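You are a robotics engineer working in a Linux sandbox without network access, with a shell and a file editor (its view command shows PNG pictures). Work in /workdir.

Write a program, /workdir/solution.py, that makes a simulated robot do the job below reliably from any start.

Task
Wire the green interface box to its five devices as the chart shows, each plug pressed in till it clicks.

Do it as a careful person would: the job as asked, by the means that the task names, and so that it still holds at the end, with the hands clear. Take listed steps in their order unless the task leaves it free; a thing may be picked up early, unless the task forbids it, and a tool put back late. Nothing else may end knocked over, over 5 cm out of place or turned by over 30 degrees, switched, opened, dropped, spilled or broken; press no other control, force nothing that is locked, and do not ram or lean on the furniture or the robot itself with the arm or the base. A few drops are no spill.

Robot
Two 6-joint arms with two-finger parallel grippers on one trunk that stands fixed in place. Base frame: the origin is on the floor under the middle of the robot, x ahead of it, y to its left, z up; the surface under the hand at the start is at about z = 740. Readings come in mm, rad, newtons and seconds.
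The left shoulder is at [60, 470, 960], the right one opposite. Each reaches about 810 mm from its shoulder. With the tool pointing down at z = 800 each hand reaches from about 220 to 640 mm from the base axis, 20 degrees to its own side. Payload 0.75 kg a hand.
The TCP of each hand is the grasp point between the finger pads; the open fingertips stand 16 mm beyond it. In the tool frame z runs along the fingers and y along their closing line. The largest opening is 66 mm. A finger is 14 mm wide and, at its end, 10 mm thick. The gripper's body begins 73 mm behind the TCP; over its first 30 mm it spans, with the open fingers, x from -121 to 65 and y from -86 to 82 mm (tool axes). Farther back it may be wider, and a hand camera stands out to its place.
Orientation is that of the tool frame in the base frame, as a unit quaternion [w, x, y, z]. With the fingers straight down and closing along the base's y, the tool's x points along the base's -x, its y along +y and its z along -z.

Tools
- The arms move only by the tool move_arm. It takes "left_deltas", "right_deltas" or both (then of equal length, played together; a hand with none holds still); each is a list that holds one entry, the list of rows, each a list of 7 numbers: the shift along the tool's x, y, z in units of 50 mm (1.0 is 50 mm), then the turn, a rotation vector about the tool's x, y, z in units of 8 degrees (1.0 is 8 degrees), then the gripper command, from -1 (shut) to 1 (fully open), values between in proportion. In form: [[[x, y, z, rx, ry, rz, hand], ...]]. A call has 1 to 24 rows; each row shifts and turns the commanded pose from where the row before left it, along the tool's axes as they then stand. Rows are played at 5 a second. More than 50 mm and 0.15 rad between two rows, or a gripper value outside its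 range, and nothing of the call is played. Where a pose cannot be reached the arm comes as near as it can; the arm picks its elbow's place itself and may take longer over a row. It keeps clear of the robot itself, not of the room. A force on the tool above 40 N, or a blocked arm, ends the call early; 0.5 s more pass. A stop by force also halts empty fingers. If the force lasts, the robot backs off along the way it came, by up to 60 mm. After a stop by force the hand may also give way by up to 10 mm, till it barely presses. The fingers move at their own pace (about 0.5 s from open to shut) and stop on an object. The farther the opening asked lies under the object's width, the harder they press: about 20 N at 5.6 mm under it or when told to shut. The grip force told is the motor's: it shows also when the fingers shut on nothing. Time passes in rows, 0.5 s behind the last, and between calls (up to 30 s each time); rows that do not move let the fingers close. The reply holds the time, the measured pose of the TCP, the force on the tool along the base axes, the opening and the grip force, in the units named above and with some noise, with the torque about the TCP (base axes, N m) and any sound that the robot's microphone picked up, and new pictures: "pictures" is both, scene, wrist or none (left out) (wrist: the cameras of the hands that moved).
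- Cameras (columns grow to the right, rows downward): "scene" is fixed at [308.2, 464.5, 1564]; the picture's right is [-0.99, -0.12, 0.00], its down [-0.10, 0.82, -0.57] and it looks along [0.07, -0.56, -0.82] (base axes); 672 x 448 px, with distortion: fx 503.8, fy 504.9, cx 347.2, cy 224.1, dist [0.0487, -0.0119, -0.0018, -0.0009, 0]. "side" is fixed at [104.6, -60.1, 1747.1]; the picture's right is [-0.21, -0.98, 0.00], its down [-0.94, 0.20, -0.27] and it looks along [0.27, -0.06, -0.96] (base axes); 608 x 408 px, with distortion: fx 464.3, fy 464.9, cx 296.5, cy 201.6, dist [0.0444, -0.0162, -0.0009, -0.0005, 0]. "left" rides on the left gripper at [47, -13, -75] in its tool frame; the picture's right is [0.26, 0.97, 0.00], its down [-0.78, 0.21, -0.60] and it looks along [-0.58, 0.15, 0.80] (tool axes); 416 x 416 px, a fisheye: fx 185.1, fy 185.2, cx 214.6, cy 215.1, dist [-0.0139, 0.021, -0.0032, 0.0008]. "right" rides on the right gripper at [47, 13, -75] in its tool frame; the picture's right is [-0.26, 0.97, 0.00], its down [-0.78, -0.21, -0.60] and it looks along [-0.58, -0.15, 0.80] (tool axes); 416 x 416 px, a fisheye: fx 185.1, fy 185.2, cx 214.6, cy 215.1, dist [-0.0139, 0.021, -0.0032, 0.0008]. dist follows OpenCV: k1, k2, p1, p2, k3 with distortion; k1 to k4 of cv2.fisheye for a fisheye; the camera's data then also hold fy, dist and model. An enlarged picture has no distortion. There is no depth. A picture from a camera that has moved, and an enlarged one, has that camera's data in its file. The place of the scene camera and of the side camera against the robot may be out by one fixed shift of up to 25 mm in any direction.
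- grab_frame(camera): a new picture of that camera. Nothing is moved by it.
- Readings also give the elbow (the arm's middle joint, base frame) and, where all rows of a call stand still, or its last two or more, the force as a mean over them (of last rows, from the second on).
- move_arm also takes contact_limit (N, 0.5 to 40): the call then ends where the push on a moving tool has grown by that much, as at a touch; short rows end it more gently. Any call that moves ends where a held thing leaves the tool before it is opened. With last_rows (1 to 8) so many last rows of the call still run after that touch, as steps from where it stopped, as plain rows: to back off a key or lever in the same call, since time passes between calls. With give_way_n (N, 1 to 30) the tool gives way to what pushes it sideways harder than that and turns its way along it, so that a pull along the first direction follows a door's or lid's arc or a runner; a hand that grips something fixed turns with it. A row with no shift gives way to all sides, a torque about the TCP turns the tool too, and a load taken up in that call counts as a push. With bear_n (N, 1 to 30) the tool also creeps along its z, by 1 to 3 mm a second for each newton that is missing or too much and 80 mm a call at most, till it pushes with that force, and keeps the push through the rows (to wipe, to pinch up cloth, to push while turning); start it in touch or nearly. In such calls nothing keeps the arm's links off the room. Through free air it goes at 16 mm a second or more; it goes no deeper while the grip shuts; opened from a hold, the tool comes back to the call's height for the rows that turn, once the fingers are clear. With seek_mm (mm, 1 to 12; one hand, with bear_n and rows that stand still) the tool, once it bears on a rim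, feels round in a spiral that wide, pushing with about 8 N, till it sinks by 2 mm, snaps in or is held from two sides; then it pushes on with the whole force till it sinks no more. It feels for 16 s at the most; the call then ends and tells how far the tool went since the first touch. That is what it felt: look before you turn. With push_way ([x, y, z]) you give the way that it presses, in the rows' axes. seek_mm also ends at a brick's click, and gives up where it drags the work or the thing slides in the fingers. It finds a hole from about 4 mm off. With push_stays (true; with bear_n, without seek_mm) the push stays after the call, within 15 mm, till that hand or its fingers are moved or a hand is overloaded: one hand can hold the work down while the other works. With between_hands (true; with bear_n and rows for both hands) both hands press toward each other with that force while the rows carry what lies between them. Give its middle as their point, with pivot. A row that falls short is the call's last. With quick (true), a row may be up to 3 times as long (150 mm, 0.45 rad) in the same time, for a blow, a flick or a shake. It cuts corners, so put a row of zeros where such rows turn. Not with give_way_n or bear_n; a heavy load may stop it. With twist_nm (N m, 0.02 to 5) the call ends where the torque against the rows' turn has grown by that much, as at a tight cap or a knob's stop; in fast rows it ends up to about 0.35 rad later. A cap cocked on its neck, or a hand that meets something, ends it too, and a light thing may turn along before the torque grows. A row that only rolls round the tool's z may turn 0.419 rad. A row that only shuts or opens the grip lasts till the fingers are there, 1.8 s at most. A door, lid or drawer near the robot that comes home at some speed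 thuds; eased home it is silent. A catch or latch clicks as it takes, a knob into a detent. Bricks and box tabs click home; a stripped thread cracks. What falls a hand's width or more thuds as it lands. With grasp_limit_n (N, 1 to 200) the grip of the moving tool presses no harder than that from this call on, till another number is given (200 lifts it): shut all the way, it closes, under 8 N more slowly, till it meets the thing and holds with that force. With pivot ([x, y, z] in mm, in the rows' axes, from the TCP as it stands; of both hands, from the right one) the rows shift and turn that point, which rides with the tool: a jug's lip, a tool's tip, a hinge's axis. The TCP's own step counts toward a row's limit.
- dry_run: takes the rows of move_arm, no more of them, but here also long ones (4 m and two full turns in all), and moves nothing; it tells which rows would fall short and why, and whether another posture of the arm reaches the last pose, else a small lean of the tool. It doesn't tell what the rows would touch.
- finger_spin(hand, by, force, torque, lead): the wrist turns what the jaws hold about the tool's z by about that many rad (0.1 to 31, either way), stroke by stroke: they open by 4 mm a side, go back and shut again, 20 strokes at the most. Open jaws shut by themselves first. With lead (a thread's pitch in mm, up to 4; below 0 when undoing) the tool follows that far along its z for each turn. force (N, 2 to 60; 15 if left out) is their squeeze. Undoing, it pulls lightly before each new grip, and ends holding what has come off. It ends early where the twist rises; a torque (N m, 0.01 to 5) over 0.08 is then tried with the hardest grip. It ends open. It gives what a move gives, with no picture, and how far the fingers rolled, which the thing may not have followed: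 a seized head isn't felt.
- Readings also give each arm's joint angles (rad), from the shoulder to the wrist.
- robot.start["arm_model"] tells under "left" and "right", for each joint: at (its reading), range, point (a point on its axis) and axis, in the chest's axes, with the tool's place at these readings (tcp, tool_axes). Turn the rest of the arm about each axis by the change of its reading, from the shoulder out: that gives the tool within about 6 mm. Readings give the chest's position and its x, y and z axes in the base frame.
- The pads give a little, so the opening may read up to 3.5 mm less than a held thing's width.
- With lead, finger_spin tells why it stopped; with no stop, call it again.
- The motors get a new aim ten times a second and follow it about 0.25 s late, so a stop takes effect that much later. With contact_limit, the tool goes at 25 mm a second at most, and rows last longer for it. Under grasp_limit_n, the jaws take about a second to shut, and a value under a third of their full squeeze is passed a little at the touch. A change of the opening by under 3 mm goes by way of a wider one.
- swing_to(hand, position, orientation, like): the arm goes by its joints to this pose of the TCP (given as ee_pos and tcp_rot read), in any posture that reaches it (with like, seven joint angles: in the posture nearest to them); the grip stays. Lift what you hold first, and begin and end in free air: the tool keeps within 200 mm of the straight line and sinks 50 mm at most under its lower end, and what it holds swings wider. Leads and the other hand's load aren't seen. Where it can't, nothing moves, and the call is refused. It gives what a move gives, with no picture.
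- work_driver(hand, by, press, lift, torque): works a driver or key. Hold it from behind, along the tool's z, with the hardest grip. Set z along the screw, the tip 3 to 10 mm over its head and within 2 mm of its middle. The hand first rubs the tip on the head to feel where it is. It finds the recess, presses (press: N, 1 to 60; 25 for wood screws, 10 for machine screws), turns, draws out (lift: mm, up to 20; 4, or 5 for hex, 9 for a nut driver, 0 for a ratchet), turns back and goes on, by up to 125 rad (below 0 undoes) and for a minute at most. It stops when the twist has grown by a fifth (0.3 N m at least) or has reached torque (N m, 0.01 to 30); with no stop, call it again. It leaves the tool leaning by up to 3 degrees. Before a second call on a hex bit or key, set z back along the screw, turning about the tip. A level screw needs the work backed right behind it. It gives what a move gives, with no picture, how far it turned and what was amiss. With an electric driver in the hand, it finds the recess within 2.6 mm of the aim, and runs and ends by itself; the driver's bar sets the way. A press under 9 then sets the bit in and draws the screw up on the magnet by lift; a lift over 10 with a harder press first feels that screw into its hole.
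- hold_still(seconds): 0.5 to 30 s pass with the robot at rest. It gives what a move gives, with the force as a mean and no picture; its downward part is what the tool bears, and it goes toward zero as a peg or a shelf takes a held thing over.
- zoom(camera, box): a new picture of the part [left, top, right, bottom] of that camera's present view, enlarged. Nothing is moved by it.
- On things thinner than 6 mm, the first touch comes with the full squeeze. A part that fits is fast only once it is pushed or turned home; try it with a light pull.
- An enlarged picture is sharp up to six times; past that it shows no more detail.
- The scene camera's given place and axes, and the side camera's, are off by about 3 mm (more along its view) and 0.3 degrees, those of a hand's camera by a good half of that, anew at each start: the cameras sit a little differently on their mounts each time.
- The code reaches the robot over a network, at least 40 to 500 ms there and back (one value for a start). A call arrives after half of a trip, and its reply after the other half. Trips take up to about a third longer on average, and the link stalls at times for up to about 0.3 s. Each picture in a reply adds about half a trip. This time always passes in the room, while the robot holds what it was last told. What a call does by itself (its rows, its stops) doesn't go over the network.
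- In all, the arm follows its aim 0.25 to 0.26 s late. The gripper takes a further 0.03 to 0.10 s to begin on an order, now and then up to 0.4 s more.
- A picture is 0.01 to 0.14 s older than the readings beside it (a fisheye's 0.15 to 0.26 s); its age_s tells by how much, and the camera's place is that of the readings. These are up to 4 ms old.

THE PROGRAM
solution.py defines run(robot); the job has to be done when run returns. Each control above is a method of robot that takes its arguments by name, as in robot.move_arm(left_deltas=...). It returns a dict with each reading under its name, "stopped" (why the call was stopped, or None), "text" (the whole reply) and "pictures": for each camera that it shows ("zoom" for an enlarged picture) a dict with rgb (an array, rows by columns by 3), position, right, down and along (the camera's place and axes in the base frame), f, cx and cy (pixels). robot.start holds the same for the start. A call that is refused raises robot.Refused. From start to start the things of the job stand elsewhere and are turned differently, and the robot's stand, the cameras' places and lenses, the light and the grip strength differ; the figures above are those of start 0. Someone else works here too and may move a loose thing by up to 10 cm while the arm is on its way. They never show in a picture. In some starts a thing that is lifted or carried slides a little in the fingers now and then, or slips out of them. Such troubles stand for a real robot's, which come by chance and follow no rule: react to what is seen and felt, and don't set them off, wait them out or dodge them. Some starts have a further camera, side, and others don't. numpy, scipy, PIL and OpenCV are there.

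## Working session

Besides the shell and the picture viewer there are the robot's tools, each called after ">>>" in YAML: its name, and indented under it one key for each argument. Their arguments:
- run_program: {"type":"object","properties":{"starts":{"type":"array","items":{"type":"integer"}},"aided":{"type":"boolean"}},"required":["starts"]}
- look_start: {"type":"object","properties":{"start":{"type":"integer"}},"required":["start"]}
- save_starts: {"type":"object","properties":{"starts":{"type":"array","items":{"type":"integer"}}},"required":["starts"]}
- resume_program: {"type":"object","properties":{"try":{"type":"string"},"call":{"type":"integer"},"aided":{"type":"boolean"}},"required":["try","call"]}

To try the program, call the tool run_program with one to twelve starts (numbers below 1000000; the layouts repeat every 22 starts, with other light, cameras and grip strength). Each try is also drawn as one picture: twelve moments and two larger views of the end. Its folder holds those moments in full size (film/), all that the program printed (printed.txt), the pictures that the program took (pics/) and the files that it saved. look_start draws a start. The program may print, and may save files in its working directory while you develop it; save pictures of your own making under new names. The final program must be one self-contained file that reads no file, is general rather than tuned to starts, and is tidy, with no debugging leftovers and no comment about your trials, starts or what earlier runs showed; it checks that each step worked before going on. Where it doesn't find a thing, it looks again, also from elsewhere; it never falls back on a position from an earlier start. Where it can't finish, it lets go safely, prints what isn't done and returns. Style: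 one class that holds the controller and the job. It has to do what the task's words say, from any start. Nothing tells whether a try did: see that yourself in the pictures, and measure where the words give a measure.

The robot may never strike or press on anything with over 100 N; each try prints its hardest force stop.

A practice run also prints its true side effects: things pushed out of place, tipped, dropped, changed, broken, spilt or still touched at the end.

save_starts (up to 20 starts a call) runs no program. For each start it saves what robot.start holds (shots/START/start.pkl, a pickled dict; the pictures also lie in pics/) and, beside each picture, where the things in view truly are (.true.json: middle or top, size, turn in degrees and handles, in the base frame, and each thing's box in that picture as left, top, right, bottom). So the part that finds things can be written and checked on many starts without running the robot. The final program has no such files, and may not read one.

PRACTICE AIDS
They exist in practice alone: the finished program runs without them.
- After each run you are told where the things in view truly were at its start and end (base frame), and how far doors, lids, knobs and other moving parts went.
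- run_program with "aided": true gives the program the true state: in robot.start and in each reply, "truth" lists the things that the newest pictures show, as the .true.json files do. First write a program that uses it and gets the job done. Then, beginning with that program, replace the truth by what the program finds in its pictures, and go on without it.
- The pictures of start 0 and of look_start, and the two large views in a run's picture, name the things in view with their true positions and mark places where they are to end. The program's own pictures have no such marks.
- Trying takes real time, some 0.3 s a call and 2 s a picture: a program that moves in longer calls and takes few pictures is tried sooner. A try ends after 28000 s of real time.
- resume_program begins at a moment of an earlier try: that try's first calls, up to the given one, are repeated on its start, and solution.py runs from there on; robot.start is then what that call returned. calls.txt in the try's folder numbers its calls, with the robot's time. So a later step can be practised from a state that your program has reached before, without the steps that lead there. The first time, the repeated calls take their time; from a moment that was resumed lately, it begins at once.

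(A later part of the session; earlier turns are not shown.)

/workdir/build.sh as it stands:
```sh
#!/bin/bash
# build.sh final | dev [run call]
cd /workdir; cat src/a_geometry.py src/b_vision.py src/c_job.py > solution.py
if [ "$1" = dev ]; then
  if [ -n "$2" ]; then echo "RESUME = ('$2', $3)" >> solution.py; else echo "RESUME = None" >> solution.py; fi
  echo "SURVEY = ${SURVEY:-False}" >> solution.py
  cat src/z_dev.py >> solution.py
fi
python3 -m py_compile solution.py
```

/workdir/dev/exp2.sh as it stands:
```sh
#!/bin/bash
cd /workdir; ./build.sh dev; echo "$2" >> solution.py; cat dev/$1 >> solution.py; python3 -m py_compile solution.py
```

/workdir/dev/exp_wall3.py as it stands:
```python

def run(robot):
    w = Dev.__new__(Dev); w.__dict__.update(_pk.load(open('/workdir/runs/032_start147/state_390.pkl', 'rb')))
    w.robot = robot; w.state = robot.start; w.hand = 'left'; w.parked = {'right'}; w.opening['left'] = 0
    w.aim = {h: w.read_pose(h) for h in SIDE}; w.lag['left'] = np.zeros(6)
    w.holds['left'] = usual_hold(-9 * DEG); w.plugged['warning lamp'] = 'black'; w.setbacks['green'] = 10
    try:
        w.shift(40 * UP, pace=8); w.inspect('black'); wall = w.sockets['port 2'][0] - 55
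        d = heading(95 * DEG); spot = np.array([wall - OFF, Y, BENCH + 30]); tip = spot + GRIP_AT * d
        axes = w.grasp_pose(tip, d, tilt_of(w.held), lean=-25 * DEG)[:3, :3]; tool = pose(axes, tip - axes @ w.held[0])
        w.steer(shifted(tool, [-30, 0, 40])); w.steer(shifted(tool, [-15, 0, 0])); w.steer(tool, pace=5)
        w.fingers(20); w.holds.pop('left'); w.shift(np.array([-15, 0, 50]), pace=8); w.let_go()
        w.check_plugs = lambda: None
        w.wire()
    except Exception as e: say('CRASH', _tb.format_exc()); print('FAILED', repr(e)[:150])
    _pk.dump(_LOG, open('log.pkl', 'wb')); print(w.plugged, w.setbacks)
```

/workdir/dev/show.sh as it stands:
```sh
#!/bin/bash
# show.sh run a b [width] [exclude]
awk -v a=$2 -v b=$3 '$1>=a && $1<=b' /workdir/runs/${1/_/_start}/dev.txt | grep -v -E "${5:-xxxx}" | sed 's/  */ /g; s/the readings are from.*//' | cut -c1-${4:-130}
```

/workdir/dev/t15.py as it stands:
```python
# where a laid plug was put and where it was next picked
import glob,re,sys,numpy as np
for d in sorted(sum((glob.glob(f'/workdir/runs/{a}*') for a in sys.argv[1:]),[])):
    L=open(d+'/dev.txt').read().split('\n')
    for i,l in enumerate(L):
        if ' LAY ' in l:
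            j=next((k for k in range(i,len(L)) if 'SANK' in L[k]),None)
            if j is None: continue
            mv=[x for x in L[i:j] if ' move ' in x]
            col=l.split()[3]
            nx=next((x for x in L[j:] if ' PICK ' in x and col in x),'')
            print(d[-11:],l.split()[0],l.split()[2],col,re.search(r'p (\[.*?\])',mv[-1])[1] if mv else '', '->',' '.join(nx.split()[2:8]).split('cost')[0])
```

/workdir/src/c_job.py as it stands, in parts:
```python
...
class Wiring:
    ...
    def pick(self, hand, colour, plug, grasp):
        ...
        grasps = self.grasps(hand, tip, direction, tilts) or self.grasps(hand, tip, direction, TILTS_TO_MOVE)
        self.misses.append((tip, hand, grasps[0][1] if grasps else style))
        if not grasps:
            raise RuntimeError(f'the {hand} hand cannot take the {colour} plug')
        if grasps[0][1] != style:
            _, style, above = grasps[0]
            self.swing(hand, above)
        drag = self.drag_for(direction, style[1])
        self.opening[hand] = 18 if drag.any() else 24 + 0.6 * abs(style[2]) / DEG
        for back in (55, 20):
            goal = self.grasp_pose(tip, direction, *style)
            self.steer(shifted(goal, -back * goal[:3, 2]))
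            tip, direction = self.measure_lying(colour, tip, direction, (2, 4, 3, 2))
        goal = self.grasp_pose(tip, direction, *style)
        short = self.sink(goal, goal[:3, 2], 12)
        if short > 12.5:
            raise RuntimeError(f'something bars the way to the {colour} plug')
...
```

>>> resume_program:
  try: "031_start147"
  call: 547

```text
start 147: the program ran to its end; ended at 804 s after 12 calls; force stops 0; side effects: none; picture: runs/044_start147/film.png
truly, at the start (base frame, mm): yellow lead middle [364.0, 1.0, 743.0]; yellow plug middle [359.0, 261.0, 747.0], turned -179.0 degrees; yellow plug middle [370.0, -258.0, 747.0], turned 3.0 degrees; blue lead middle [444.0, -66.0, 743.0]; blue plug middle [441.0, 194.0, 747.0], turned 2.0 degrees; blue plug middle [448.0, -325.0, 747.0], turned 2.0 degrees; green lead middle [325.0, -193.0, 743.0]; green plug middle [261.0, 57.0, 747.0], turned 8.0 degrees; green plug middle [379.0, -444.0, 747.0], turned 9.0 degrees; red lead middle [397.0, -74.0, 743.0]; red plug middle [391.0, 185.0, 747.0], turned 10.0 degrees; red plug middle [404.0, -334.0, 747.0], turned 2.0 degrees; black lead middle [303.0, -37.0, 745.0]; black plug middle [267.0, 217.0, 747.0], turned -160.0 degrees; black plug middle [309.0, -295.0, 747.0], turned 5.0 degrees
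truly, at the end (base frame, mm): yellow lead middle [693.0, 49.0, 817.0]; yellow plug middle [918.0, 70.0, 747.0], turned -94.0 degrees; yellow plug middle [553.0, -36.0, 814.0], turned -164.0 degrees; blue lead middle [627.0, 49.0, 811.0]; blue plug middle [566.0, 245.0, 752.0], turned -144.0 degrees; blue plug middle [553.0, -80.0, 814.0], turned -175.0 degrees; green lead middle [324.0, -193.0, 744.0]; green plug middle [259.0, 57.0, 748.0], turned 8.0 degrees; green plug middle [378.0, -446.0, 748.0], turned -174.0 degrees; red lead middle [584.0, -155.0, 915.0]; red plug middle [554.0, 8.0, 814.0], turned -12.0 degrees; red plug middle [544.0, -305.0, 806.0], turned 164.0 degrees; black lead middle [505.0, -219.0, 794.0]; black plug middle [481.0, 26.0, 748.0], turned 3.0 degrees; black plug middle [535.0, -415.0, 791.0], turned -129.0 degrees; thumb nut middle [359.0, 565.0, 749.0], turned -90.0 degrees
FAILED AttributeError("Can't get local object 'run.<locals>.<lambda>'")
{'wire sensor': 'blue', 'port 3': 'blue', 'port 1': 'red', 'crash sensor': 'red', 'gas valve': 'yellow', 'port 2': 'yellow', 'warning lamp': 'black'} {'red': 0, 'yellow': 0, 'blue': 0, 'black': 0, 'green': 10}
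```

```bash
cd /workdir/dev; python3 s.py 044; grep -E "SANK|find_plugs" ../runs/044_start147/dev.txt | cut -c1-150 | head -30
```

```text
== 044_start147
 CRASH 
```

```bash
cd /workdir; sed -i 's/w.check_plugs = lambda: None/Dev.check_plugs = lambda self: None/' dev/exp_wall3.py; dev/exp2.sh exp_wall3.py "OFF, Y = 13, 10"
```

```text
(no output)
```

>>> resume_program:
  try: "031_start147"
  call: 547

```text
start 147: the program ran to its end; ended at 1161 s after 248 calls; force stops 0; side effects: none; picture: runs/045_start147/film.png
truly, at the start (base frame, mm): yellow lead middle [364.0, 1.0, 743.0]; yellow plug middle [359.0, 261.0, 747.0], turned -179.0 degrees; yellow plug middle [370.0, -258.0, 747.0], turned 3.0 degrees; blue lead middle [444.0, -66.0, 743.0]; blue plug middle [441.0, 194.0, 747.0], turned 2.0 degrees; blue plug middle [448.0, -325.0, 747.0], turned 2.0 degrees; green lead middle [325.0, -193.0, 743.0]; green plug middle [261.0, 57.0, 747.0], turned 8.0 degrees; green plug middle [379.0, -444.0, 747.0], turned 9.0 degrees; red lead middle [397.0, -74.0, 743.0]; red plug middle [391.0, 185.0, 747.0], turned 10.0 degrees; red plug middle [404.0, -334.0, 747.0], turned 2.0 degrees; black lead middle [303.0, -37.0, 745.0]; black plug middle [267.0, 217.0, 747.0], turned -160.0 degrees; black plug middle [309.0, -295.0, 747.0], turned 5.0 degrees
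truly, at the end (base frame, mm): yellow lead middle [693.0, 49.0, 817.0]; yellow plug middle [918.0, 70.0, 747.0], turned -94.0 degrees; yellow plug middle [553.0, -36.0, 814.0], turned -164.0 degrees; blue lead middle [627.0, 49.0, 811.0]; blue plug middle [566.0, 245.0, 752.0], turned -144.0 degrees; blue plug middle [553.0, -80.0, 814.0], turned -175.0 degrees; green lead middle [324.0, -193.0, 744.0]; green plug middle [259.0, 57.0, 748.0], turned 8.0 degrees; green plug middle [378.0, -446.0, 748.0], turned -174.0 degrees; red lead middle [584.0, -155.0, 915.0]; red plug middle [554.0, 8.0, 814.0], turned -12.0 degrees; red plug middle [544.0, -305.0, 806.0], turned 164.0 degrees; black lead middle [572.0, -264.0, 916.0]; black plug middle [554.0, -124.0, 815.0], turned 28.0 degrees; black plug middle [535.0, -415.0, 791.0], turned -129.0 degrees; thumb nut middle [359.0, 565.0, 749.0], turned -90.0 degrees
{'wire sensor': 'blue', 'port 3': 'blue', 'port 1': 'red', 'crash sensor': 'red', 'gas valve': 'yellow', 'port 2': 'yellow', 'warning lamp': 'black', 'port 4': 'black'} {'red': 0, 'yellow': 0, 'blue': 0, 'black': 2, 'green': 10}
```

```bash
cd /workdir/dev; python3 s.py 045; grep -E "SANK|find_plugs" ../runs/045_start147/dev.txt | cut -c1-150 | head -30
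```

```text
== 045_start147
12 black r(486,51,90)t9l-20 !something bars way to black plug
89 black l(486,50,90)t-9l-20 h33,12,-9 LAY
185 black r(362,19,112) h28,29,29 >p4+
15     find_plugs #1 bla20(275,50,-60) bla17(289,363,-45)
20     find_plugs #2 bla19(520,-282,112) bla18(546,-329,90)
25     find_plugs #3 bla24(529,288,-150) bla23(566,-5,-15) bla22(555,62,52) bla18(538,244,-135)
30     find_plugs #4 bla28(506,-337,-135) bla19(490,-375,150) bla19(569,-169,82) bla15(563,-126,0)
35     find_plugs #5 bla22(267,399,165) bla15(546,659,68) bla15(450,412,-165)
40     find_plugs #6 bla16(491,-389,158)
45     find_plugs #7 bla61(483,46,98) bla39(491,19,-142) bla25(499,-94,-83) bla22(500,-43,-75)
50     find_plugs #8 bla44(506,-210,-75) bla37(493,-181,135) bla25(500,-95,-83) bla21(574,-237,-30)
55     find_plugs #9 bla76(483,48,98) bla46(493,-181,120) bla45(506,-209,-75) bla25(498,-87,-90)
60     find_plugs #10 bla91(486,51,90) bla57(491,-181,128) bla52(506,-211,-75) bla31(509,-336,-128)
65     find_plugs #11 bla23(312,413,150) bla16(523,304,158) bla15(346,558,165)
70     find_plugs #12 bla38(506,-210,-75) bla38(491,-189,142) bla36(581,-339,-15) bla23(509,-285,128)
75     find_plugs #13 bla88(484,48,98) bla29(500,-57,-83) bla17(510,37,-165)
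83 SANK 14.4
92     find_plugs #17 bla20(275,50,-60) bla17(289,364,-45) bla15(514,223,-90)
97     find_plugs #18 bla19(547,-328,82) bla17(539,-265,82)
102     find_plugs #19 bla23(566,-5,-15) bla21(529,288,-150) bla20(556,59,45) bla18(578,230,-60)
107     find_plugs #20 bla25(509,-341,-128) bla18(569,-170,82) bla18(490,-375,150)
112     find_plugs #21 bla22(267,399,165) bla16(450,412,-165)
117     find_plugs #22 bla18(486,-396,172)
122     find_plugs #23 bla61(483,47,98) bla34(482,41,180) bla24(496,-95,-90) bla23(500,-44,-75)
127     find_plugs #24 bla44(506,-210,-75) bla36(491,-182,142) bla25(500,-95,-83) bla23(500,-99,75)
132     find_plugs #25 bla76(483,49,98) bla49(493,-180,120) bla42(507,-210,-75) bla26(498,-85,-90)
137     find_plugs #26 bla90(486,50,90) bla59(493,-183,128) bla51(506,-210,-75) bla31(509,-336,-128)
142     find_plugs #27 bla23(312,413,150) bla17(522,300,165) bla15(346,558,165)
147     find_plugs #28 bla38(581,-339,-15) bla37(506,-211,-75) bla32(490,-188,142) bla25(509,-284,128)
154     find_plugs #29 bla78(482,48,98) bla45(480,45,172) bla28(499,-59,-83) bla18(505,39,180)
164 SANK 6.5
180 SANK 4.1
188     find_plugs #34 bla63(362,19,112) bla19(275,51,-60) bla19(370,-15,-83) bla18(289,363,-45)
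```

```bash
cd /workdir; dev/show.sh 045_147 76 84 120 'miss|SETBACK'; dev/show.sh 045_147 157 168 120 'miss|SETBACK'; dev/exp2.sh exp_wall3.py "OFF, Y = 11, -35"
```

```text
76 fit_plug #14 q0.83 at [487. 48.4 747.5] d[ 2.9 -0. 0.1] turn 6.3 pitch -2
77 move r p [463.8 6.9 808.7] F [-9, -11, 2] w 17.7
77 STYLE t9l-20s0
78 fit_plug #15 q0.78 at [486.8 48.4 746.5] d[-0.2 0. -1. ] turn 0.6 pitch -2
79 move r p [476.3 11.4 775.9] F [-11, -14, 3] w 17.7
80 fit_plug #16 q0.72 at [486.3 48.4 746.9] d[-0.5 0. 0.5] turn 0.8 pitch -1
81 move r p [477.6 13.7 771.2] F [-12, -14, 5] w 17.0
82 move r p [477.6 14. 770.2] F [-5, -2, 8] w 17.0
83 move r p [477.3 13.9 770.3] F [4, 3, -1] w 17.4
83 SANK 14.4
84 move r p [477.2 14. 770.4] F [4, 4, -1] w 17.4
157 fit_plug #31 q0.77 at [484.8 49.5 746.4] d[-0.5 0.1 -0. ] turn 0.1 pitch -2
158 move l p [474.6 20.3 775.2] F [-10, 11, 4] w 18.5
159 fit_plug #32 q0.69 at [484.6 49.8 746.7] d[-0.2 0.3 0.3] turn 1.1 pitch -1
160 move l p [478.9 20. 767.9] F [-10, 12, 2] w 18.5
161 move l p [479. 19.2 764.6] F [-11, 12, 4] w 18.5
162 move l p [479.1 18.4 763. ] F [-12, 15, 4] w 18.2
163 move l p [479.3 18.1 762.9] F [-15, 16, 7] w 17.9
164 move l p [479. 18.2 763. ] F [-5, 6, 0] w 17.9
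164 SANK 6.5
165 move l p [447.2 16.2 764.1] F [11, -12, -4] w 18.5
166 move l p [446.3 15.5 765. ] F [8, -10, -1] w 13.5
167 move l p [442.6 13.8 802.8] F [2, -3, -6] w 13.5
168 fit_plug #33 q0.70 at [446.1 44.3 786.1] d[-1.9 -0.8 -0.5] turn 1.8 pitch -0
168 PICKED [32.9 -2. 12.5] -9.1 w 13.5
```

>>> resume_program:
  try: "031_start147"
  call: 547

```text
start 147: the program ran to its end; ended at 996 s after 128 calls; force stops 0; side effects: none; picture: runs/046_start147/film.png
truly, at the start (base frame, mm): yellow lead middle [364.0, 1.0, 743.0]; yellow plug middle [359.0, 261.0, 747.0], turned -179.0 degrees; yellow plug middle [370.0, -258.0, 747.0], turned 3.0 degrees; blue lead middle [444.0, -66.0, 743.0]; blue plug middle [441.0, 194.0, 747.0], turned 2.0 degrees; blue plug middle [448.0, -325.0, 747.0], turned 2.0 degrees; green lead middle [325.0, -193.0, 743.0]; green plug middle [261.0, 57.0, 747.0], turned 8.0 degrees; green plug middle [379.0, -444.0, 747.0], turned 9.0 degrees; red lead middle [397.0, -74.0, 743.0]; red plug middle [391.0, 185.0, 747.0], turned 10.0 degrees; red plug middle [404.0, -334.0, 747.0], turned 2.0 degrees; black lead middle [303.0, -37.0, 745.0]; black plug middle [267.0, 217.0, 747.0], turned -160.0 degrees; black plug middle [309.0, -295.0, 747.0], turned 5.0 degrees
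truly, at the end (base frame, mm): yellow lead middle [693.0, 49.0, 817.0]; yellow plug middle [918.0, 70.0, 747.0], turned -94.0 degrees; yellow plug middle [553.0, -36.0, 814.0], turned -164.0 degrees; blue lead middle [627.0, 49.0, 811.0]; blue plug middle [566.0, 245.0, 752.0], turned -144.0 degrees; blue plug middle [553.0, -80.0, 814.0], turned -175.0 degrees; green lead middle [324.0, -193.0, 744.0]; green plug middle [259.0, 57.0, 748.0], turned 8.0 degrees; green plug middle [378.0, -446.0, 748.0], turned -174.0 degrees; red lead middle [586.0, -155.0, 914.0]; red plug middle [554.0, 8.0, 814.0], turned -12.0 degrees; red plug middle [544.0, -305.0, 806.0], turned 164.0 degrees; black lead middle [580.0, -263.0, 910.0]; black plug middle [553.0, -124.0, 814.0], turned 28.0 degrees; black plug middle [535.0, -415.0, 791.0], turned -129.0 degrees; thumb nut middle [359.0, 565.0, 749.0], turned -90.0 degrees
{'wire sensor': 'blue', 'port 3': 'blue', 'port 1': 'red', 'crash sensor': 'red', 'gas valve': 'yellow', 'port 2': 'yellow', 'warning lamp': 'black', 'port 4': 'black'} {'red': 0, 'yellow': 0, 'blue': 0, 'black': 1, 'green': 10}
```

```bash
cd /workdir/dev; python3 s.py 046; grep -E "SANK" ../runs/046_start147/dev.txt | tr '\n' ' '
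```

```text
== 046_start147
12 black r(477,45,98)t9l-20 h29,23,11 LAY
64 black r(359,9,112) h27,28,29 >p4+
43 SANK 7.6 59 SANK 3.1 91 SANK 2.8 
```

```bash
cd /workdir; sed -i 's/self.opening\[hand\] = 18 if drag.any()/self.opening[hand] = 20 if drag.any()/' src/c_job.py; ./build.sh final; awk 'length>120' solution.py; python3 -m pyflakes solution.py 2>/dev/null; cp -r src src_v8; ./build.sh dev
```

```text
(no output)
```

>>> run_program:
  starts: [154,156,157,159,161,162,163,165,169,170,173,174]

```text
start 154: the program ran to its end; ended at 1138 s after 648 calls; force stops 0; side effects: none; picture: runs/047_start154/film.png
truly, at the start (base frame, mm): yellow lead middle [369.0, -136.0, 743.0]; yellow plug middle [369.0, 124.0, 747.0], turned 180.0 degrees; yellow plug middle [369.0, -395.0, 747.0], turned 1.0 degrees; blue lead middle [447.0, -140.0, 743.0]; blue plug middle [447.0, 120.0, 747.0], turned 2.0 degrees; blue plug middle [447.0, -399.0, 747.0], turned 2.0 degrees; green lead middle [346.0, -37.0, 743.0]; green plug middle [344.0, 223.0, 747.0], turned -180.0 degrees; green plug middle [348.0, -296.0, 747.0], turned 9.0 degrees; red lead middle [405.0, -50.0, 743.0]; red plug middle [423.0, 208.0, 747.0], turned 169.0 degrees; red plug middle [386.0, -309.0, 747.0], turned -4.0 degrees; black lead middle [310.0, -152.0, 743.0]; black plug middle [331.0, 107.0, 747.0], turned 176.0 degrees; black plug middle [292.0, -411.0, 747.0], turned -4.0 degrees
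truly, at the end (base frame, mm): yellow lead middle [546.0, 77.0, 928.0]; yellow plug middle [543.0, 242.0, 819.0], turned 2.0 degrees; yellow plug middle [553.0, -86.0, 814.0], turned -175.0 degrees; blue lead middle [562.0, 16.0, 927.0]; blue plug middle [543.0, 156.0, 804.0], turned -10.0 degrees; blue plug middle [553.0, -130.0, 814.0], turned -174.0 degrees; green lead middle [561.0, -71.0, 930.0]; green plug middle [544.0, 69.0, 809.0], turned -16.0 degrees; green plug middle [553.0, -218.0, 814.0], turned -174.0 degrees; red lead middle [562.0, -200.0, 923.0]; red plug middle [554.0, -41.0, 814.0], turned -22.0 degrees; red plug middle [543.0, -354.0, 806.0], turned 166.0 degrees; black lead middle [559.0, -295.0, 902.0]; black plug middle [554.0, -174.0, 814.0], turned 10.0 degrees; black plug middle [535.0, -465.0, 791.0], turned -136.0 degrees; thumb nut middle [359.0, 515.0, 749.0], turned -90.0 degrees
10 plugged; setbacks 0 real 1823s

start 156: the program ran to its end; ended at 1057 s after 661 calls; force stops 0; side effects: none; picture: runs/047_start156/film.png
truly, at the start (base frame, mm): yellow lead middle [421.0, -214.0, 743.0]; yellow plug middle [419.0, 46.0, 747.0], turned -180.0 degrees; yellow plug middle [424.0, -473.0, 747.0], turned 2.0 degrees; blue lead middle [447.0, -140.0, 743.0]; blue plug middle [447.0, 120.0, 747.0], turned 2.0 degrees; blue plug middle [447.0, -400.0, 747.0], turned 2.0 degrees; green lead middle [271.0, -113.0, 743.0]; green plug middle [281.0, 147.0, 747.0], turned 178.0 degrees; green plug middle [261.0, -372.0, 747.0], turned 0.0 degrees; red lead middle [386.0, -124.0, 743.0]; red plug middle [373.0, 135.0, 747.0], turned -179.0 degrees; red plug middle [399.0, -383.0, 747.0], turned 3.0 degrees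; black lead middle [329.0, -110.0, 743.0]; black plug middle [326.0, 149.0, 747.0], turned -179.0 degrees; black plug middle [335.0, -370.0, 747.0], turned 1.0 degrees; wiring chart middle [794.0, -193.0, 873.0], turned -87.0 degrees
truly, at the end (base frame, mm): yellow lead middle [561.0, 75.0, 926.0]; yellow plug middle [543.0, 242.0, 819.0], turned -6.0 degrees; yellow plug middle [554.0, -86.0, 814.0], turned 178.0 degrees; blue lead middle [562.0, 15.0, 927.0]; blue plug middle [543.0, 155.0, 804.0], turned -8.0 degrees; blue plug middle [554.0, -130.0, 814.0], turned -171.0 degrees; green lead middle [556.0, -70.0, 931.0]; green plug middle [543.0, 68.0, 809.0], turned -4.0 degrees; green plug middle [553.0, -218.0, 814.0], turned 172.0 degrees; red lead middle [562.0, -202.0, 922.0]; red plug middle [554.0, -42.0, 814.0], turned -13.0 degrees; red plug middle [544.0, -355.0, 805.0], turned 161.0 degrees; black lead middle [558.0, -295.0, 903.0]; black plug middle [553.0, -174.0, 814.0], turned 11.0 degrees; black plug middle [534.0, -465.0, 791.0], turned -133.0 degrees; thumb nut middle [359.0, 515.0, 749.0], turned -90.0 degrees
10 plugged; setbacks 0 real 1821s

start 157: the program ran to its end; ended at 1013 s after 637 calls; force stops 0; side effects: none; picture: runs/047_start157/film.png
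truly, at the start (base frame, mm): yellow lead middle [374.0, -95.0, 743.0]; yellow plug middle [361.0, 164.0, 747.0], turned -177.0 degrees; yellow plug middle [388.0, -355.0, 747.0], turned 4.0 degrees; blue lead middle [447.0, -43.0, 743.0]; blue plug middle [448.0, 217.0, 747.0], turned 1.0 degrees; blue plug middle [445.0, -302.0, 747.0], turned 1.0 degrees; green lead middle [269.0, -63.0, 743.0]; green plug middle [283.0, 196.0, 747.0], turned 177.0 degrees; green plug middle [255.0, -322.0, 747.0], turned 4.0 degrees; red lead middle [398.0, -18.0, 743.0]; red plug middle [391.0, 241.0, 747.0], turned 180.0 degrees; red plug middle [405.0, -278.0, 747.0], turned 2.0 degrees; black lead middle [302.0, 12.0, 743.0]; black plug middle [300.0, 271.0, 747.0], turned -179.0 degrees; black plug middle [308.0, -248.0, 747.0], turned 1.0 degrees
truly, at the end (base frame, mm): yellow lead middle [561.0, 176.0, 926.0]; yellow plug middle [543.0, 342.0, 819.0], turned 22.0 degrees; yellow plug middle [554.0, 14.0, 814.0], turned 176.0 degrees; blue lead middle [566.0, 115.0, 926.0]; blue plug middle [543.0, 255.0, 804.0], turned 15.0 degrees; blue plug middle [553.0, -30.0, 814.0], turned -171.0 degrees; green lead middle [562.0, 29.0, 929.0]; green plug middle [543.0, 168.0, 809.0], turned 15.0 degrees; green plug middle [553.0, -118.0, 814.0], turned 166.0 degrees; red lead middle [566.0, -99.0, 921.0]; red plug middle [554.0, 58.0, 814.0], turned -3.0 degrees; red plug middle [544.0, -255.0, 805.0], turned 176.0 degrees; black lead middle [564.0, -213.0, 917.0]; black plug middle [553.0, -74.0, 814.0], turned 83.0 degrees; black plug middle [535.0, -365.0, 791.0], turned 173.0 degrees; thumb nut middle [359.0, 615.0, 749.0], turned -90.0 degrees
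10 plugged; setbacks 0 real 1734s

start 159: the program ran to its end; ended at 1492 s after 879 calls; force stops 0; side effects: none; picture: runs/047_start159/film.png
truly, at the start (base frame, mm): yellow lead middle [331.0, -224.0, 744.0]; yellow plug middle [308.0, 34.0, 747.0], turned -175.0 degrees; yellow plug middle [359.0, -482.0, 747.0], turned 6.0 degrees; blue lead middle [394.0, -152.0, 743.0]; blue plug middle [393.0, 108.0, 747.0], turned -179.0 degrees; blue plug middle [393.0, -412.0, 747.0], turned 0.0 degrees; green lead middle [223.0, -223.0, 743.0]; green plug middle [211.0, 36.0, 747.0], turned -178.0 degrees; green plug middle [235.0, -482.0, 747.0], turned 4.0 degrees; red lead middle [391.0, -57.0, 745.0]; red plug middle [314.0, 184.0, 747.0], turned 20.0 degrees; red plug middle [370.0, -300.0, 747.0], turned 152.0 degrees; black lead middle [325.0, -6.0, 746.0]; black plug middle [379.0, 247.0, 747.0], turned 175.0 degrees; black plug middle [281.0, -259.0, 747.0], turned -1.0 degrees; wiring chart middle [739.0, -70.0, 873.0], turned -97.0 degrees
truly, at the end (base frame, mm): yellow lead middle [504.0, 75.0, 928.0]; yellow plug middle [493.0, 242.0, 820.0], turned -11.0 degrees; yellow plug middle [503.0, -86.0, 814.0], turned -166.0 degrees; blue lead middle [496.0, 15.0, 928.0]; blue plug middle [493.0, 155.0, 804.0], turned 2.0 degrees; blue plug middle [504.0, -130.0, 814.0], turned -171.0 degrees; green lead middle [493.0, -74.0, 930.0]; green plug middle [494.0, 68.0, 809.0], turned 7.0 degrees; green plug middle [503.0, -218.0, 814.0], turned 164.0 degrees; red lead middle [500.0, -199.0, 923.0]; red plug middle [503.0, -41.0, 814.0], turned 6.0 degrees; red plug middle [493.0, -355.0, 805.0], turned 144.0 degrees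; black lead middle [518.0, -313.0, 915.0]; black plug middle [503.0, -174.0, 814.0], turned 74.0 degrees; black plug middle [484.0, -465.0, 792.0], turned 167.0 degrees; thumb nut middle [309.0, 515.0, 749.0], turned -90.0 degrees
10 plugged; setbacks 1 real 2222s

start 161: the program ran to its end; ended at 1061 s after 757 calls; force stops 0; side effects: none; picture: runs/047_start161/film.png
truly, at the start (base frame, mm): yellow lead middle [354.0, 60.0, 743.0]; yellow plug middle [332.0, 318.0, 747.0], turned 165.0 degrees; yellow plug middle [381.0, -199.0, 747.0], turned 4.0 degrees; blue lead middle [439.0, -99.0, 743.0]; blue plug middle [450.0, 160.0, 747.0], turned -2.0 degrees; blue plug middle [418.0, -357.0, 747.0], turned -10.0 degrees; green lead middle [270.0, 5.0, 743.0]; green plug middle [272.0, 265.0, 747.0], turned 179.0 degrees; green plug middle [269.0, -254.0, 747.0], turned 1.0 degrees; red lead middle [402.0, -55.0, 744.0]; red plug middle [366.0, 199.0, 747.0], turned -158.0 degrees; red plug middle [379.0, -312.0, 747.0], turned -12.0 degrees; black lead middle [372.0, 84.0, 745.0]; black plug middle [404.0, 340.0, 747.0], turned 180.0 degrees; black plug middle [322.0, -170.0, 747.0], turned -9.0 degrees
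truly, at the end (base frame, mm): yellow lead middle [543.0, 177.0, 927.0]; yellow plug middle [543.0, 342.0, 819.0], turned 13.0 degrees; yellow plug middle [553.0, 14.0, 814.0], turned -168.0 degrees; blue lead middle [569.0, 116.0, 925.0]; blue plug middle [543.0, 255.0, 804.0], turned 7.0 degrees; blue plug middle [554.0, -30.0, 814.0], turned -157.0 degrees; green lead middle [570.0, 27.0, 928.0]; green plug middle [544.0, 168.0, 809.0], turned 0.0 degrees; green plug middle [553.0, -118.0, 814.0], turned 174.0 degrees; red lead middle [567.0, -100.0, 921.0]; red plug middle [554.0, 58.0, 814.0], turned -16.0 degrees; red plug middle [543.0, -255.0, 805.0], turned -172.0 degrees; black lead middle [562.0, -212.0, 917.0]; black plug middle [553.0, -74.0, 814.0], turned 83.0 degrees; black plug middle [534.0, -365.0, 791.0], turned 169.0 degrees; thumb nut middle [359.0, 615.0, 749.0], turned -90.0 degrees
10 plugged; setbacks 0 real 1803s

start 162: the program ran to its end; ended at 1014 s after 714 calls; force stops 0; side effects: none; picture: runs/047_start162/film.png
truly, at the start (base frame, mm): yellow lead middle [373.0, -73.0, 751.0]; yellow plug middle [352.0, 182.0, 747.0], turned -9.0 degrees; yellow plug middle [437.0, -324.0, 747.0], turned -165.0 degrees; blue lead middle [444.0, 24.0, 743.0]; blue plug middle [443.0, 284.0, 747.0], turned 2.0 degrees; blue plug middle [446.0, -235.0, 747.0], turned 2.0 degrees; green lead middle [275.0, 30.0, 743.0]; green plug middle [278.0, 290.0, 747.0], turned 179.0 degrees; green plug middle [272.0, -229.0, 747.0], turned 1.0 degrees; red lead middle [390.0, 29.0, 743.0]; red plug middle [384.0, 288.0, 747.0], turned -177.0 degrees; red plug middle [386.0, -231.0, 747.0], turned 1.0 degrees; black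 lead middle [341.0, -6.0, 743.0]; black plug middle [339.0, 254.0, 747.0], turned 180.0 degrees; black plug middle [345.0, -265.0, 747.0], turned 1.0 degrees
truly, at the end (base frame, mm): yellow lead middle [545.0, 225.0, 923.0]; yellow plug middle [543.0, 392.0, 819.0], turned 132.0 degrees; yellow plug middle [554.0, 64.0, 814.0], turned 73.0 degrees; blue lead middle [555.0, 165.0, 928.0]; blue plug middle [543.0, 305.0, 804.0], turned 20.0 degrees; blue plug middle [553.0, 20.0, 814.0], turned -174.0 degrees; green lead middle [556.0, 77.0, 931.0]; green plug middle [543.0, 218.0, 809.0], turned -11.0 degrees; green plug middle [553.0, -68.0, 814.0], turned -163.0 degrees; red lead middle [539.0, -65.0, 919.0]; red plug middle [554.0, 108.0, 814.0], turned 2.0 degrees; red plug middle [543.0, -205.0, 805.0], turned 177.0 degrees; black lead middle [545.0, -147.0, 913.0]; black plug middle [553.0, -23.0, 814.0], turned 0.0 degrees; black plug middle [534.0, -315.0, 791.0], turned 177.0 degrees; red scrap tray middle [344.0, -590.0, 754.0], turned -90.0 degrees
10 plugged; setbacks 1 real 1725s

start 163: the program ran to its end; ended at 1460 s after 846 calls; force stops 0; side effects: none; picture: runs/047_start163/film.png
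truly, at the start (base frame, mm): yellow lead middle [321.0, -137.0, 743.0]; yellow plug middle [350.0, 118.0, 747.0], turned 156.0 degrees; yellow plug middle [319.0, -397.0, 747.0], turned 173.0 degrees; blue lead middle [397.0, -140.0, 743.0]; blue plug middle [397.0, 120.0, 747.0], turned 2.0 degrees; blue plug middle [397.0, -400.0, 747.0], turned 2.0 degrees; green lead middle [222.0, -121.0, 743.0]; green plug middle [208.0, 138.0, 747.0], turned -177.0 degrees; green plug middle [236.0, -380.0, 747.0], turned 5.0 degrees; red lead middle [356.0, -206.0, 744.0]; red plug middle [352.0, 54.0, 748.0], turned -177.0 degrees; red plug middle [365.0, -466.0, 748.0], turned 2.0 degrees; black lead middle [327.0, -58.0, 746.0]; black plug middle [298.0, 199.0, 748.0], turned -177.0 degrees; black plug middle [339.0, -315.0, 748.0], turned -14.0 degrees; wiring chart middle [696.0, -88.0, 873.0], turned -83.0 degrees
truly, at the end (base frame, mm): yellow lead middle [500.0, 77.0, 927.0]; yellow plug middle [493.0, 242.0, 819.0], turned 1.0 degrees; yellow plug middle [503.0, -86.0, 814.0], turned -169.0 degrees; blue lead middle [509.0, 15.0, 927.0]; blue plug middle [493.0, 155.0, 804.0], turned 12.0 degrees; blue plug middle [503.0, -130.0, 814.0], turned 173.0 degrees; green lead middle [511.0, -81.0, 931.0]; green plug middle [494.0, 68.0, 809.0], turned -7.0 degrees; green plug middle [503.0, -218.0, 814.0], turned 172.0 degrees; red lead middle [502.0, -160.0, 876.0]; red plug middle [504.0, -42.0, 814.0], turned -100.0 degrees; red plug middle [495.0, -355.0, 806.0], turned -37.0 degrees; black lead middle [518.0, -309.0, 913.0]; black plug middle [503.0, -174.0, 814.0], turned 5.0 degrees; black plug middle [485.0, -465.0, 791.0], turned -110.0 degrees; thumb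 nut middle [309.0, 515.0, 749.0], turned -90.0 degrees
10 plugged; setbacks 0 real 2308s

start 165: the program ran to its end; ended at 985 s after 704 calls; force stops 0; side effects: none; picture: runs/047_start165/film.png
truly, at the start (base frame, mm): yellow lead middle [374.0, -113.0, 743.0]; yellow plug middle [376.0, 147.0, 747.0], turned 179.0 degrees; yellow plug middle [374.0, -372.0, 747.0], turned 1.0 degrees; blue lead middle [444.0, -59.0, 743.0]; blue plug middle [447.0, 201.0, 747.0], turned 1.0 degrees; blue plug middle [441.0, -318.0, 747.0], turned 1.0 degrees; green lead middle [280.0, -174.0, 743.0]; green plug middle [258.0, 85.0, 747.0], turned -175.0 degrees; green plug middle [302.0, -432.0, 747.0], turned 12.0 degrees; red lead middle [406.0, -26.0, 743.0]; red plug middle [414.0, 233.0, 747.0], turned 176.0 degrees; red plug middle [397.0, -285.0, 747.0], turned -2.0 degrees; black lead middle [312.0, -16.0, 743.0]; black plug middle [323.0, 243.0, 747.0], turned 178.0 degrees; black plug middle [304.0, -276.0, 747.0], turned -2.0 degrees
truly, at the end (base frame, mm): yellow lead middle [561.0, 126.0, 927.0]; yellow plug middle [543.0, 292.0, 819.0], turned 0.0 degrees; yellow plug middle [554.0, -36.0, 814.0], turned -170.0 degrees; blue lead middle [566.0, 64.0, 926.0]; blue plug middle [544.0, 205.0, 805.0], turned 12.0 degrees; blue plug middle [553.0, -80.0, 814.0], turned 179.0 degrees; green lead middle [566.0, -22.0, 929.0]; green plug middle [544.0, 118.0, 809.0], turned 10.0 degrees; green plug middle [554.0, -168.0, 814.0], turned 172.0 degrees; red lead middle [567.0, -150.0, 921.0]; red plug middle [553.0, 8.0, 814.0], turned -24.0 degrees; red plug middle [544.0, -305.0, 805.0], turned -179.0 degrees; black lead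 middle [563.0, -263.0, 917.0]; black plug middle [553.0, -124.0, 814.0], turned 76.0 degrees; black plug middle [535.0, -415.0, 791.0], turned 168.0 degrees; thumb nut middle [359.0, 565.0, 749.0], turned -90.0 degrees
10 plugged; setbacks 0 real 1776s

start 169: the program ran to its end; ended at 964 s after 721 calls; force stops 0; side effects: none; picture: runs/047_start169/film.png
truly, at the start (base frame, mm): yellow lead middle [364.0, 1.0, 743.0]; yellow plug middle [359.0, 261.0, 747.0], turned -179.0 degrees; yellow plug middle [370.0, -258.0, 747.0], turned 3.0 degrees; blue lead middle [444.0, -66.0, 743.0]; blue plug middle [441.0, 194.0, 747.0], turned 2.0 degrees; blue plug middle [448.0, -325.0, 747.0], turned 2.0 degrees; green lead middle [325.0, -193.0, 743.0]; green plug middle [261.0, 57.0, 747.0], turned 8.0 degrees; green plug middle [379.0, -444.0, 747.0], turned 9.0 degrees; red lead middle [397.0, -74.0, 743.0]; red plug middle [391.0, 185.0, 747.0], turned 10.0 degrees; red plug middle [404.0, -334.0, 747.0], turned 2.0 degrees; black lead middle [303.0, -37.0, 745.0]; black plug middle [267.0, 217.0, 747.0], turned -160.0 degrees; black plug middle [309.0, -295.0, 747.0], turned 5.0 degrees; wiring chart middle [769.0, -201.0, 873.0], turned -88.0 degrees
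truly, at the end (base frame, mm): yellow lead middle [546.0, 127.0, 927.0]; yellow plug middle [543.0, 292.0, 819.0], turned 11.0 degrees; yellow plug middle [553.0, -36.0, 814.0], turned -174.0 degrees; blue lead middle [567.0, 64.0, 926.0]; blue plug middle [543.0, 205.0, 805.0], turned 9.0 degrees; blue plug middle [554.0, -80.0, 814.0], turned 176.0 degrees; green lead middle [547.0, -24.0, 931.0]; green plug middle [543.0, 118.0, 809.0], turned -12.0 degrees; green plug middle [553.0, -168.0, 814.0], turned -168.0 degrees; red lead middle [572.0, -150.0, 918.0]; red plug middle [554.0, 8.0, 814.0], turned -11.0 degrees; red plug middle [544.0, -305.0, 805.0], turned 161.0 degrees; black lead middle [570.0, -263.0, 915.0]; black plug middle [554.0, -124.0, 814.0], turned 75.0 degrees; black plug middle [535.0, -415.0, 791.0], turned 169.0 degrees; thumb nut middle [359.0, 565.0, 749.0], turned -90.0 degrees
10 plugged; setbacks 0 real 1731s

start 170: the program ran to its end; ended at 922 s after 606 calls; force stops 0; side effects: none; picture: runs/047_start170/film.png
truly, at the start (base frame, mm): yellow lead middle [367.0, -8.0, 743.0]; yellow plug middle [366.0, 252.0, 747.0], turned 180.0 degrees; yellow plug middle [368.0, -268.0, 747.0], turned 2.0 degrees; blue lead middle [450.0, 30.0, 743.0]; blue plug middle [449.0, 290.0, 747.0], turned 2.0 degrees; blue plug middle [450.0, -229.0, 747.0], turned 2.0 degrees; green lead middle [287.0, -127.0, 743.0]; green plug middle [292.0, 133.0, 747.0], turned 179.0 degrees; green plug middle [282.0, -386.0, 747.0], turned 7.0 degrees; red lead middle [413.0, -4.0, 743.0]; red plug middle [416.0, 256.0, 747.0], turned 178.0 degrees; red plug middle [411.0, -263.0, 747.0], turned 0.0 degrees; black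 lead middle [316.0, 81.0, 743.0]; black plug middle [298.0, 340.0, 747.0], turned -176.0 degrees; black plug middle [336.0, -178.0, 747.0], turned 4.0 degrees
truly, at the end (base frame, mm): yellow lead middle [547.0, 174.0, 927.0]; yellow plug middle [543.0, 342.0, 819.0], turned 10.0 degrees; yellow plug middle [554.0, 13.0, 814.0], turned 180.0 degrees; blue lead middle [559.0, 114.0, 927.0]; blue plug middle [544.0, 255.0, 804.0], turned 2.0 degrees; blue plug middle [553.0, -30.0, 814.0], turned -173.0 degrees; green lead middle [546.0, 26.0, 931.0]; green plug middle [544.0, 168.0, 809.0], turned -1.0 degrees; green plug middle [553.0, -118.0, 814.0], turned -178.0 degrees; red lead middle [557.0, -100.0, 923.0]; red plug middle [554.0, 58.0, 814.0], turned -16.0 degrees; red plug middle [544.0, -255.0, 805.0], turned 176.0 degrees; black lead middle [551.0, -225.0, 922.0]; black plug middle [554.0, -74.0, 814.0], turned -32.0 degrees; black plug middle [535.0, -365.0, 791.0], turned 166.0 degrees; thumb nut middle [359.0, 615.0, 749.0], turned -90.0 degrees
10 plugged; setbacks 0 real 1576s

start 173: the program ran to its end; ended at 955 s after 707 calls; force stops 0; side effects: none; picture: runs/047_start173/film.png
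truly, at the start (base frame, mm): yellow lead middle [367.0, 76.0, 743.0]; yellow plug middle [370.0, 335.0, 747.0], turned 179.0 degrees; yellow plug middle [366.0, -184.0, 747.0], turned 1.0 degrees; blue lead middle [444.0, 30.0, 744.0]; blue plug middle [442.0, 290.0, 747.0], turned -178.0 degrees; blue plug middle [445.0, -229.0, 747.0], turned 1.0 degrees; green lead middle [272.0, 112.0, 743.0]; green plug middle [283.0, 372.0, 747.0], turned 177.0 degrees; green plug middle [262.0, -147.0, 747.0], turned -1.0 degrees; red lead middle [427.0, 168.0, 743.0]; red plug middle [429.0, 428.0, 747.0], turned 5.0 degrees; red plug middle [424.0, -91.0, 747.0], turned 0.0 degrees; black lead middle [328.0, 13.0, 743.0]; black plug middle [334.0, 272.0, 747.0], turned 179.0 degrees; black plug middle [325.0, -247.0, 747.0], turned -1.0 degrees; yellow wire guide middle [519.0, 664.0, 764.0], turned -90.0 degrees
truly, at the end (base frame, mm): yellow lead middle [561.0, 266.0, 924.0]; yellow plug middle [543.0, 442.0, 819.0], turned -33.0 degrees; yellow plug middle [554.0, 114.0, 814.0], turned 150.0 degrees; blue lead middle [562.0, 218.0, 926.0]; blue plug middle [543.0, 355.0, 804.0], turned -5.0 degrees; blue plug middle [554.0, 69.0, 814.0], turned -145.0 degrees; green lead middle [564.0, 126.0, 929.0]; green plug middle [544.0, 268.0, 809.0], turned -1.0 degrees; green plug middle [553.0, -18.0, 814.0], turned -170.0 degrees; red lead middle [556.0, -1.0, 923.0]; red plug middle [553.0, 158.0, 814.0], turned -5.0 degrees; red plug middle [543.0, -155.0, 805.0], turned -175.0 degrees; black lead middle [558.0, -124.0, 920.0]; black plug middle [554.0, 26.0, 814.0], turned -26.0 degrees; black plug middle [535.0, -265.0, 791.0], turned -179.0 degrees; red scrap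 tray middle [344.0, -540.0, 754.0], turned -90.0 degrees
10 plugged; setbacks 0 real 1732s

start 174: the program ran to its end; ended at 1039 s after 698 calls; force stops 0; side effects: none; picture: runs/047_start174/film.png
truly, at the start (base frame, mm): yellow lead middle [350.0, -94.0, 743.0]; yellow plug middle [364.0, 165.0, 747.0], turned 176.0 degrees; yellow plug middle [336.0, -353.0, 747.0], turned -2.0 degrees; blue lead middle [447.0, -40.0, 743.0]; blue plug middle [447.0, 220.0, 747.0], turned 2.0 degrees; blue plug middle [447.0, -300.0, 747.0], turned 2.0 degrees; green lead middle [282.0, 50.0, 743.0]; green plug middle [290.0, 309.0, 747.0], turned 178.0 degrees; green plug middle [275.0, -210.0, 747.0], turned 0.0 degrees; red lead middle [397.0, 43.0, 743.0]; red plug middle [388.0, 303.0, 747.0], turned 176.0 degrees; red plug middle [406.0, -216.0, 747.0], turned 2.0 degrees; black lead middle [336.0, -10.0, 743.0]; black plug middle [353.0, 249.0, 747.0], turned 177.0 degrees; black plug middle [322.0, -270.0, 747.0], turned -3.0 degrees; wiring chart middle [737.0, 68.0, 873.0], turned -86.0 degrees
truly, at the end (base frame, mm): yellow lead middle [546.0, 174.0, 927.0]; yellow plug middle [543.0, 342.0, 819.0], turned 11.0 degrees; yellow plug middle [554.0, 13.0, 814.0], turned -174.0 degrees; blue lead middle [559.0, 115.0, 927.0]; blue plug middle [543.0, 255.0, 804.0], turned 17.0 degrees; blue plug middle [553.0, -30.0, 814.0], turned -166.0 degrees; green lead middle [556.0, 27.0, 931.0]; green plug middle [543.0, 168.0, 809.0], turned 4.0 degrees; green plug middle [554.0, -118.0, 815.0], turned 178.0 degrees; red lead middle [561.0, -100.0, 922.0]; red plug middle [554.0, 59.0, 814.0], turned -2.0 degrees; red plug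 middle [544.0, -255.0, 805.0], turned 166.0 degrees; black lead middle [559.0, -214.0, 918.0]; black plug middle [553.0, -75.0, 814.0], turned 81.0 degrees; black plug middle [534.0, -365.0, 791.0], turned 170.0 degrees; thumb nut middle [359.0, 615.0, 749.0], turned -90.0 degrees
10 plugged; setbacks 0 real 1787s
```

```bash
cd /workdir/dev; python3 s.py 047 | grep -E "==|LAY|!|NOTE|CRASH|x" | cut -c1-170; python3 t15.py 047 | cut -c1-100
```

```text
== 047_start154
460 black l(338,131,90)t-18 h32,2,-18 r(301,-442,-90) h29,30,30 >warning+ LAY
== 047_start156
477 black l(334,176,90)t-18 h32,1,-17 r(342,-400,-90) h30,27,28 >warning+ LAY
== 047_start157
459 black l(306,296,90)t9 h34,21,12 r(313,-275,-90) h29,29,30 >warning+ LAY
== 047_start159
31 red4 yel5 blu14 black l(376,276,90)t-9 h34,4,-8 r(280,-287,-90) h26,26,30 >warning+ LAY
689 green r(210,63,90)l8s50 h12,20,28 LAY
== 047_start161
31 yel6 bla13 blue l(458,186,90)t21 h31,26,23 r(423,-388,-98) h28,29,29 >wire+ >p3x+
458 yel7 black l(414,369,90)t9 h33,18,11 r(326,-201,-105) h29,30,28 >warning+ LAY
== 047_start162
31 red13 bla13 blue l(451,310,90) h29,26,28 r(454,-265,-90) h30,29,29 >wire+ >p3x+
317 red13 bla8 yellow l(368,209,75) !fingers do not have yellow by its body
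== 047_start163
294 red11 yel3 black l(306,227,90)t-9 h32,6,-8 r(338,-345,-105) h31,29,26 w14.5 >warningxxx+ LAY
653 red l(360,-113,120)t-27l-8s-17 h31,-3,-29 r(316,-552,-158)t21s-17 h29,26,22 >crash+ LAY
== 047_start165
256 red l(420,264,90) h30,26,29 r(403,-313,-90) h29,27,29 >p1+ >crashxx+
519 black l(325,273,90)t0 h34,7,1 r(310,-303,-90) h28,27,29 >warning+ LAY
== 047_start169
150 gre7 red l(396,212,90) h30,27,29 r(406,-363,-90) h28,31,28 >p1+ >crashxx+
415 gre7 black l(267,245,105)t0 h35,8,1 r(317,-323,-83) h26,32,30 >warning+ LAY
== 047_start170
== 047_start173
146 green r(272,-170,-90) h29,29,28 l(280,406,90) h29,30,28 >p5+ >flowx+
523 yellow r(376,-204,-90)t-9 h32,7,-8 l(367,370,90) h29,30,29 >gas+ LAY
== 047_start174
511 black l(356,276,90)t9 h32,16,12 r(320,-303,-90) h30,26,30 >warning+ LAY
47_start154 541 left black [381.8 -58.1 762.8] -> right black [369.6 -33. ] 112
47_start156 560 left black [377.1 -60.7 757. ] -> right black [362.8 -28.9] 120 
47_start157 542 left black [344.4  22.3 761.8] -> right black [325.2 48. ] 120
47_start159 163 left black [348.3 -51.1 758.6] -> right black [334.6 -25.3] 105 
47_start159 725 right green [302.   89.5 761.4] -> right green [ 242.8 -465.2] -98
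47_start161 554 left black [324.7   8.2 758.3] -> right black [305.8 36. ] 120
47_start163 462 left black [270.7 -83.1 760.6] -> right black [255.7 -58.6] 128 
47_start163 749 left red [305.8  39.1 761.2] -> right red [284.2 64.6] 128 
47_start165 601 left black [347.4 -23.5 756.7] -> right black [324.7 -3.2] 128 
47_start169 506 left black [345.9 -27.1 761. ] -> right black [327.7 -2.5] 128 
47_start173 605 right yellow [370.5  45.6 758.3] -> left yellow [355.2 23.1] -120 
47_start174 599 left black [363.4  34.4 757.3] -> right black [346.2 60. ] 120
```

```bash
cd /workdir && ./build.sh final && wc -l solution.py && grep -nE "Dev|pickle|open\(|truth|imwrite|\.save" solution.py; python3 -m pyflakes solution.py; awk 'length>120' solution.py | wc -l; diff -r src src_v8 && echo same
```

```text
1602 solution.py
0
same
python3.13: No module named pyflakes
```

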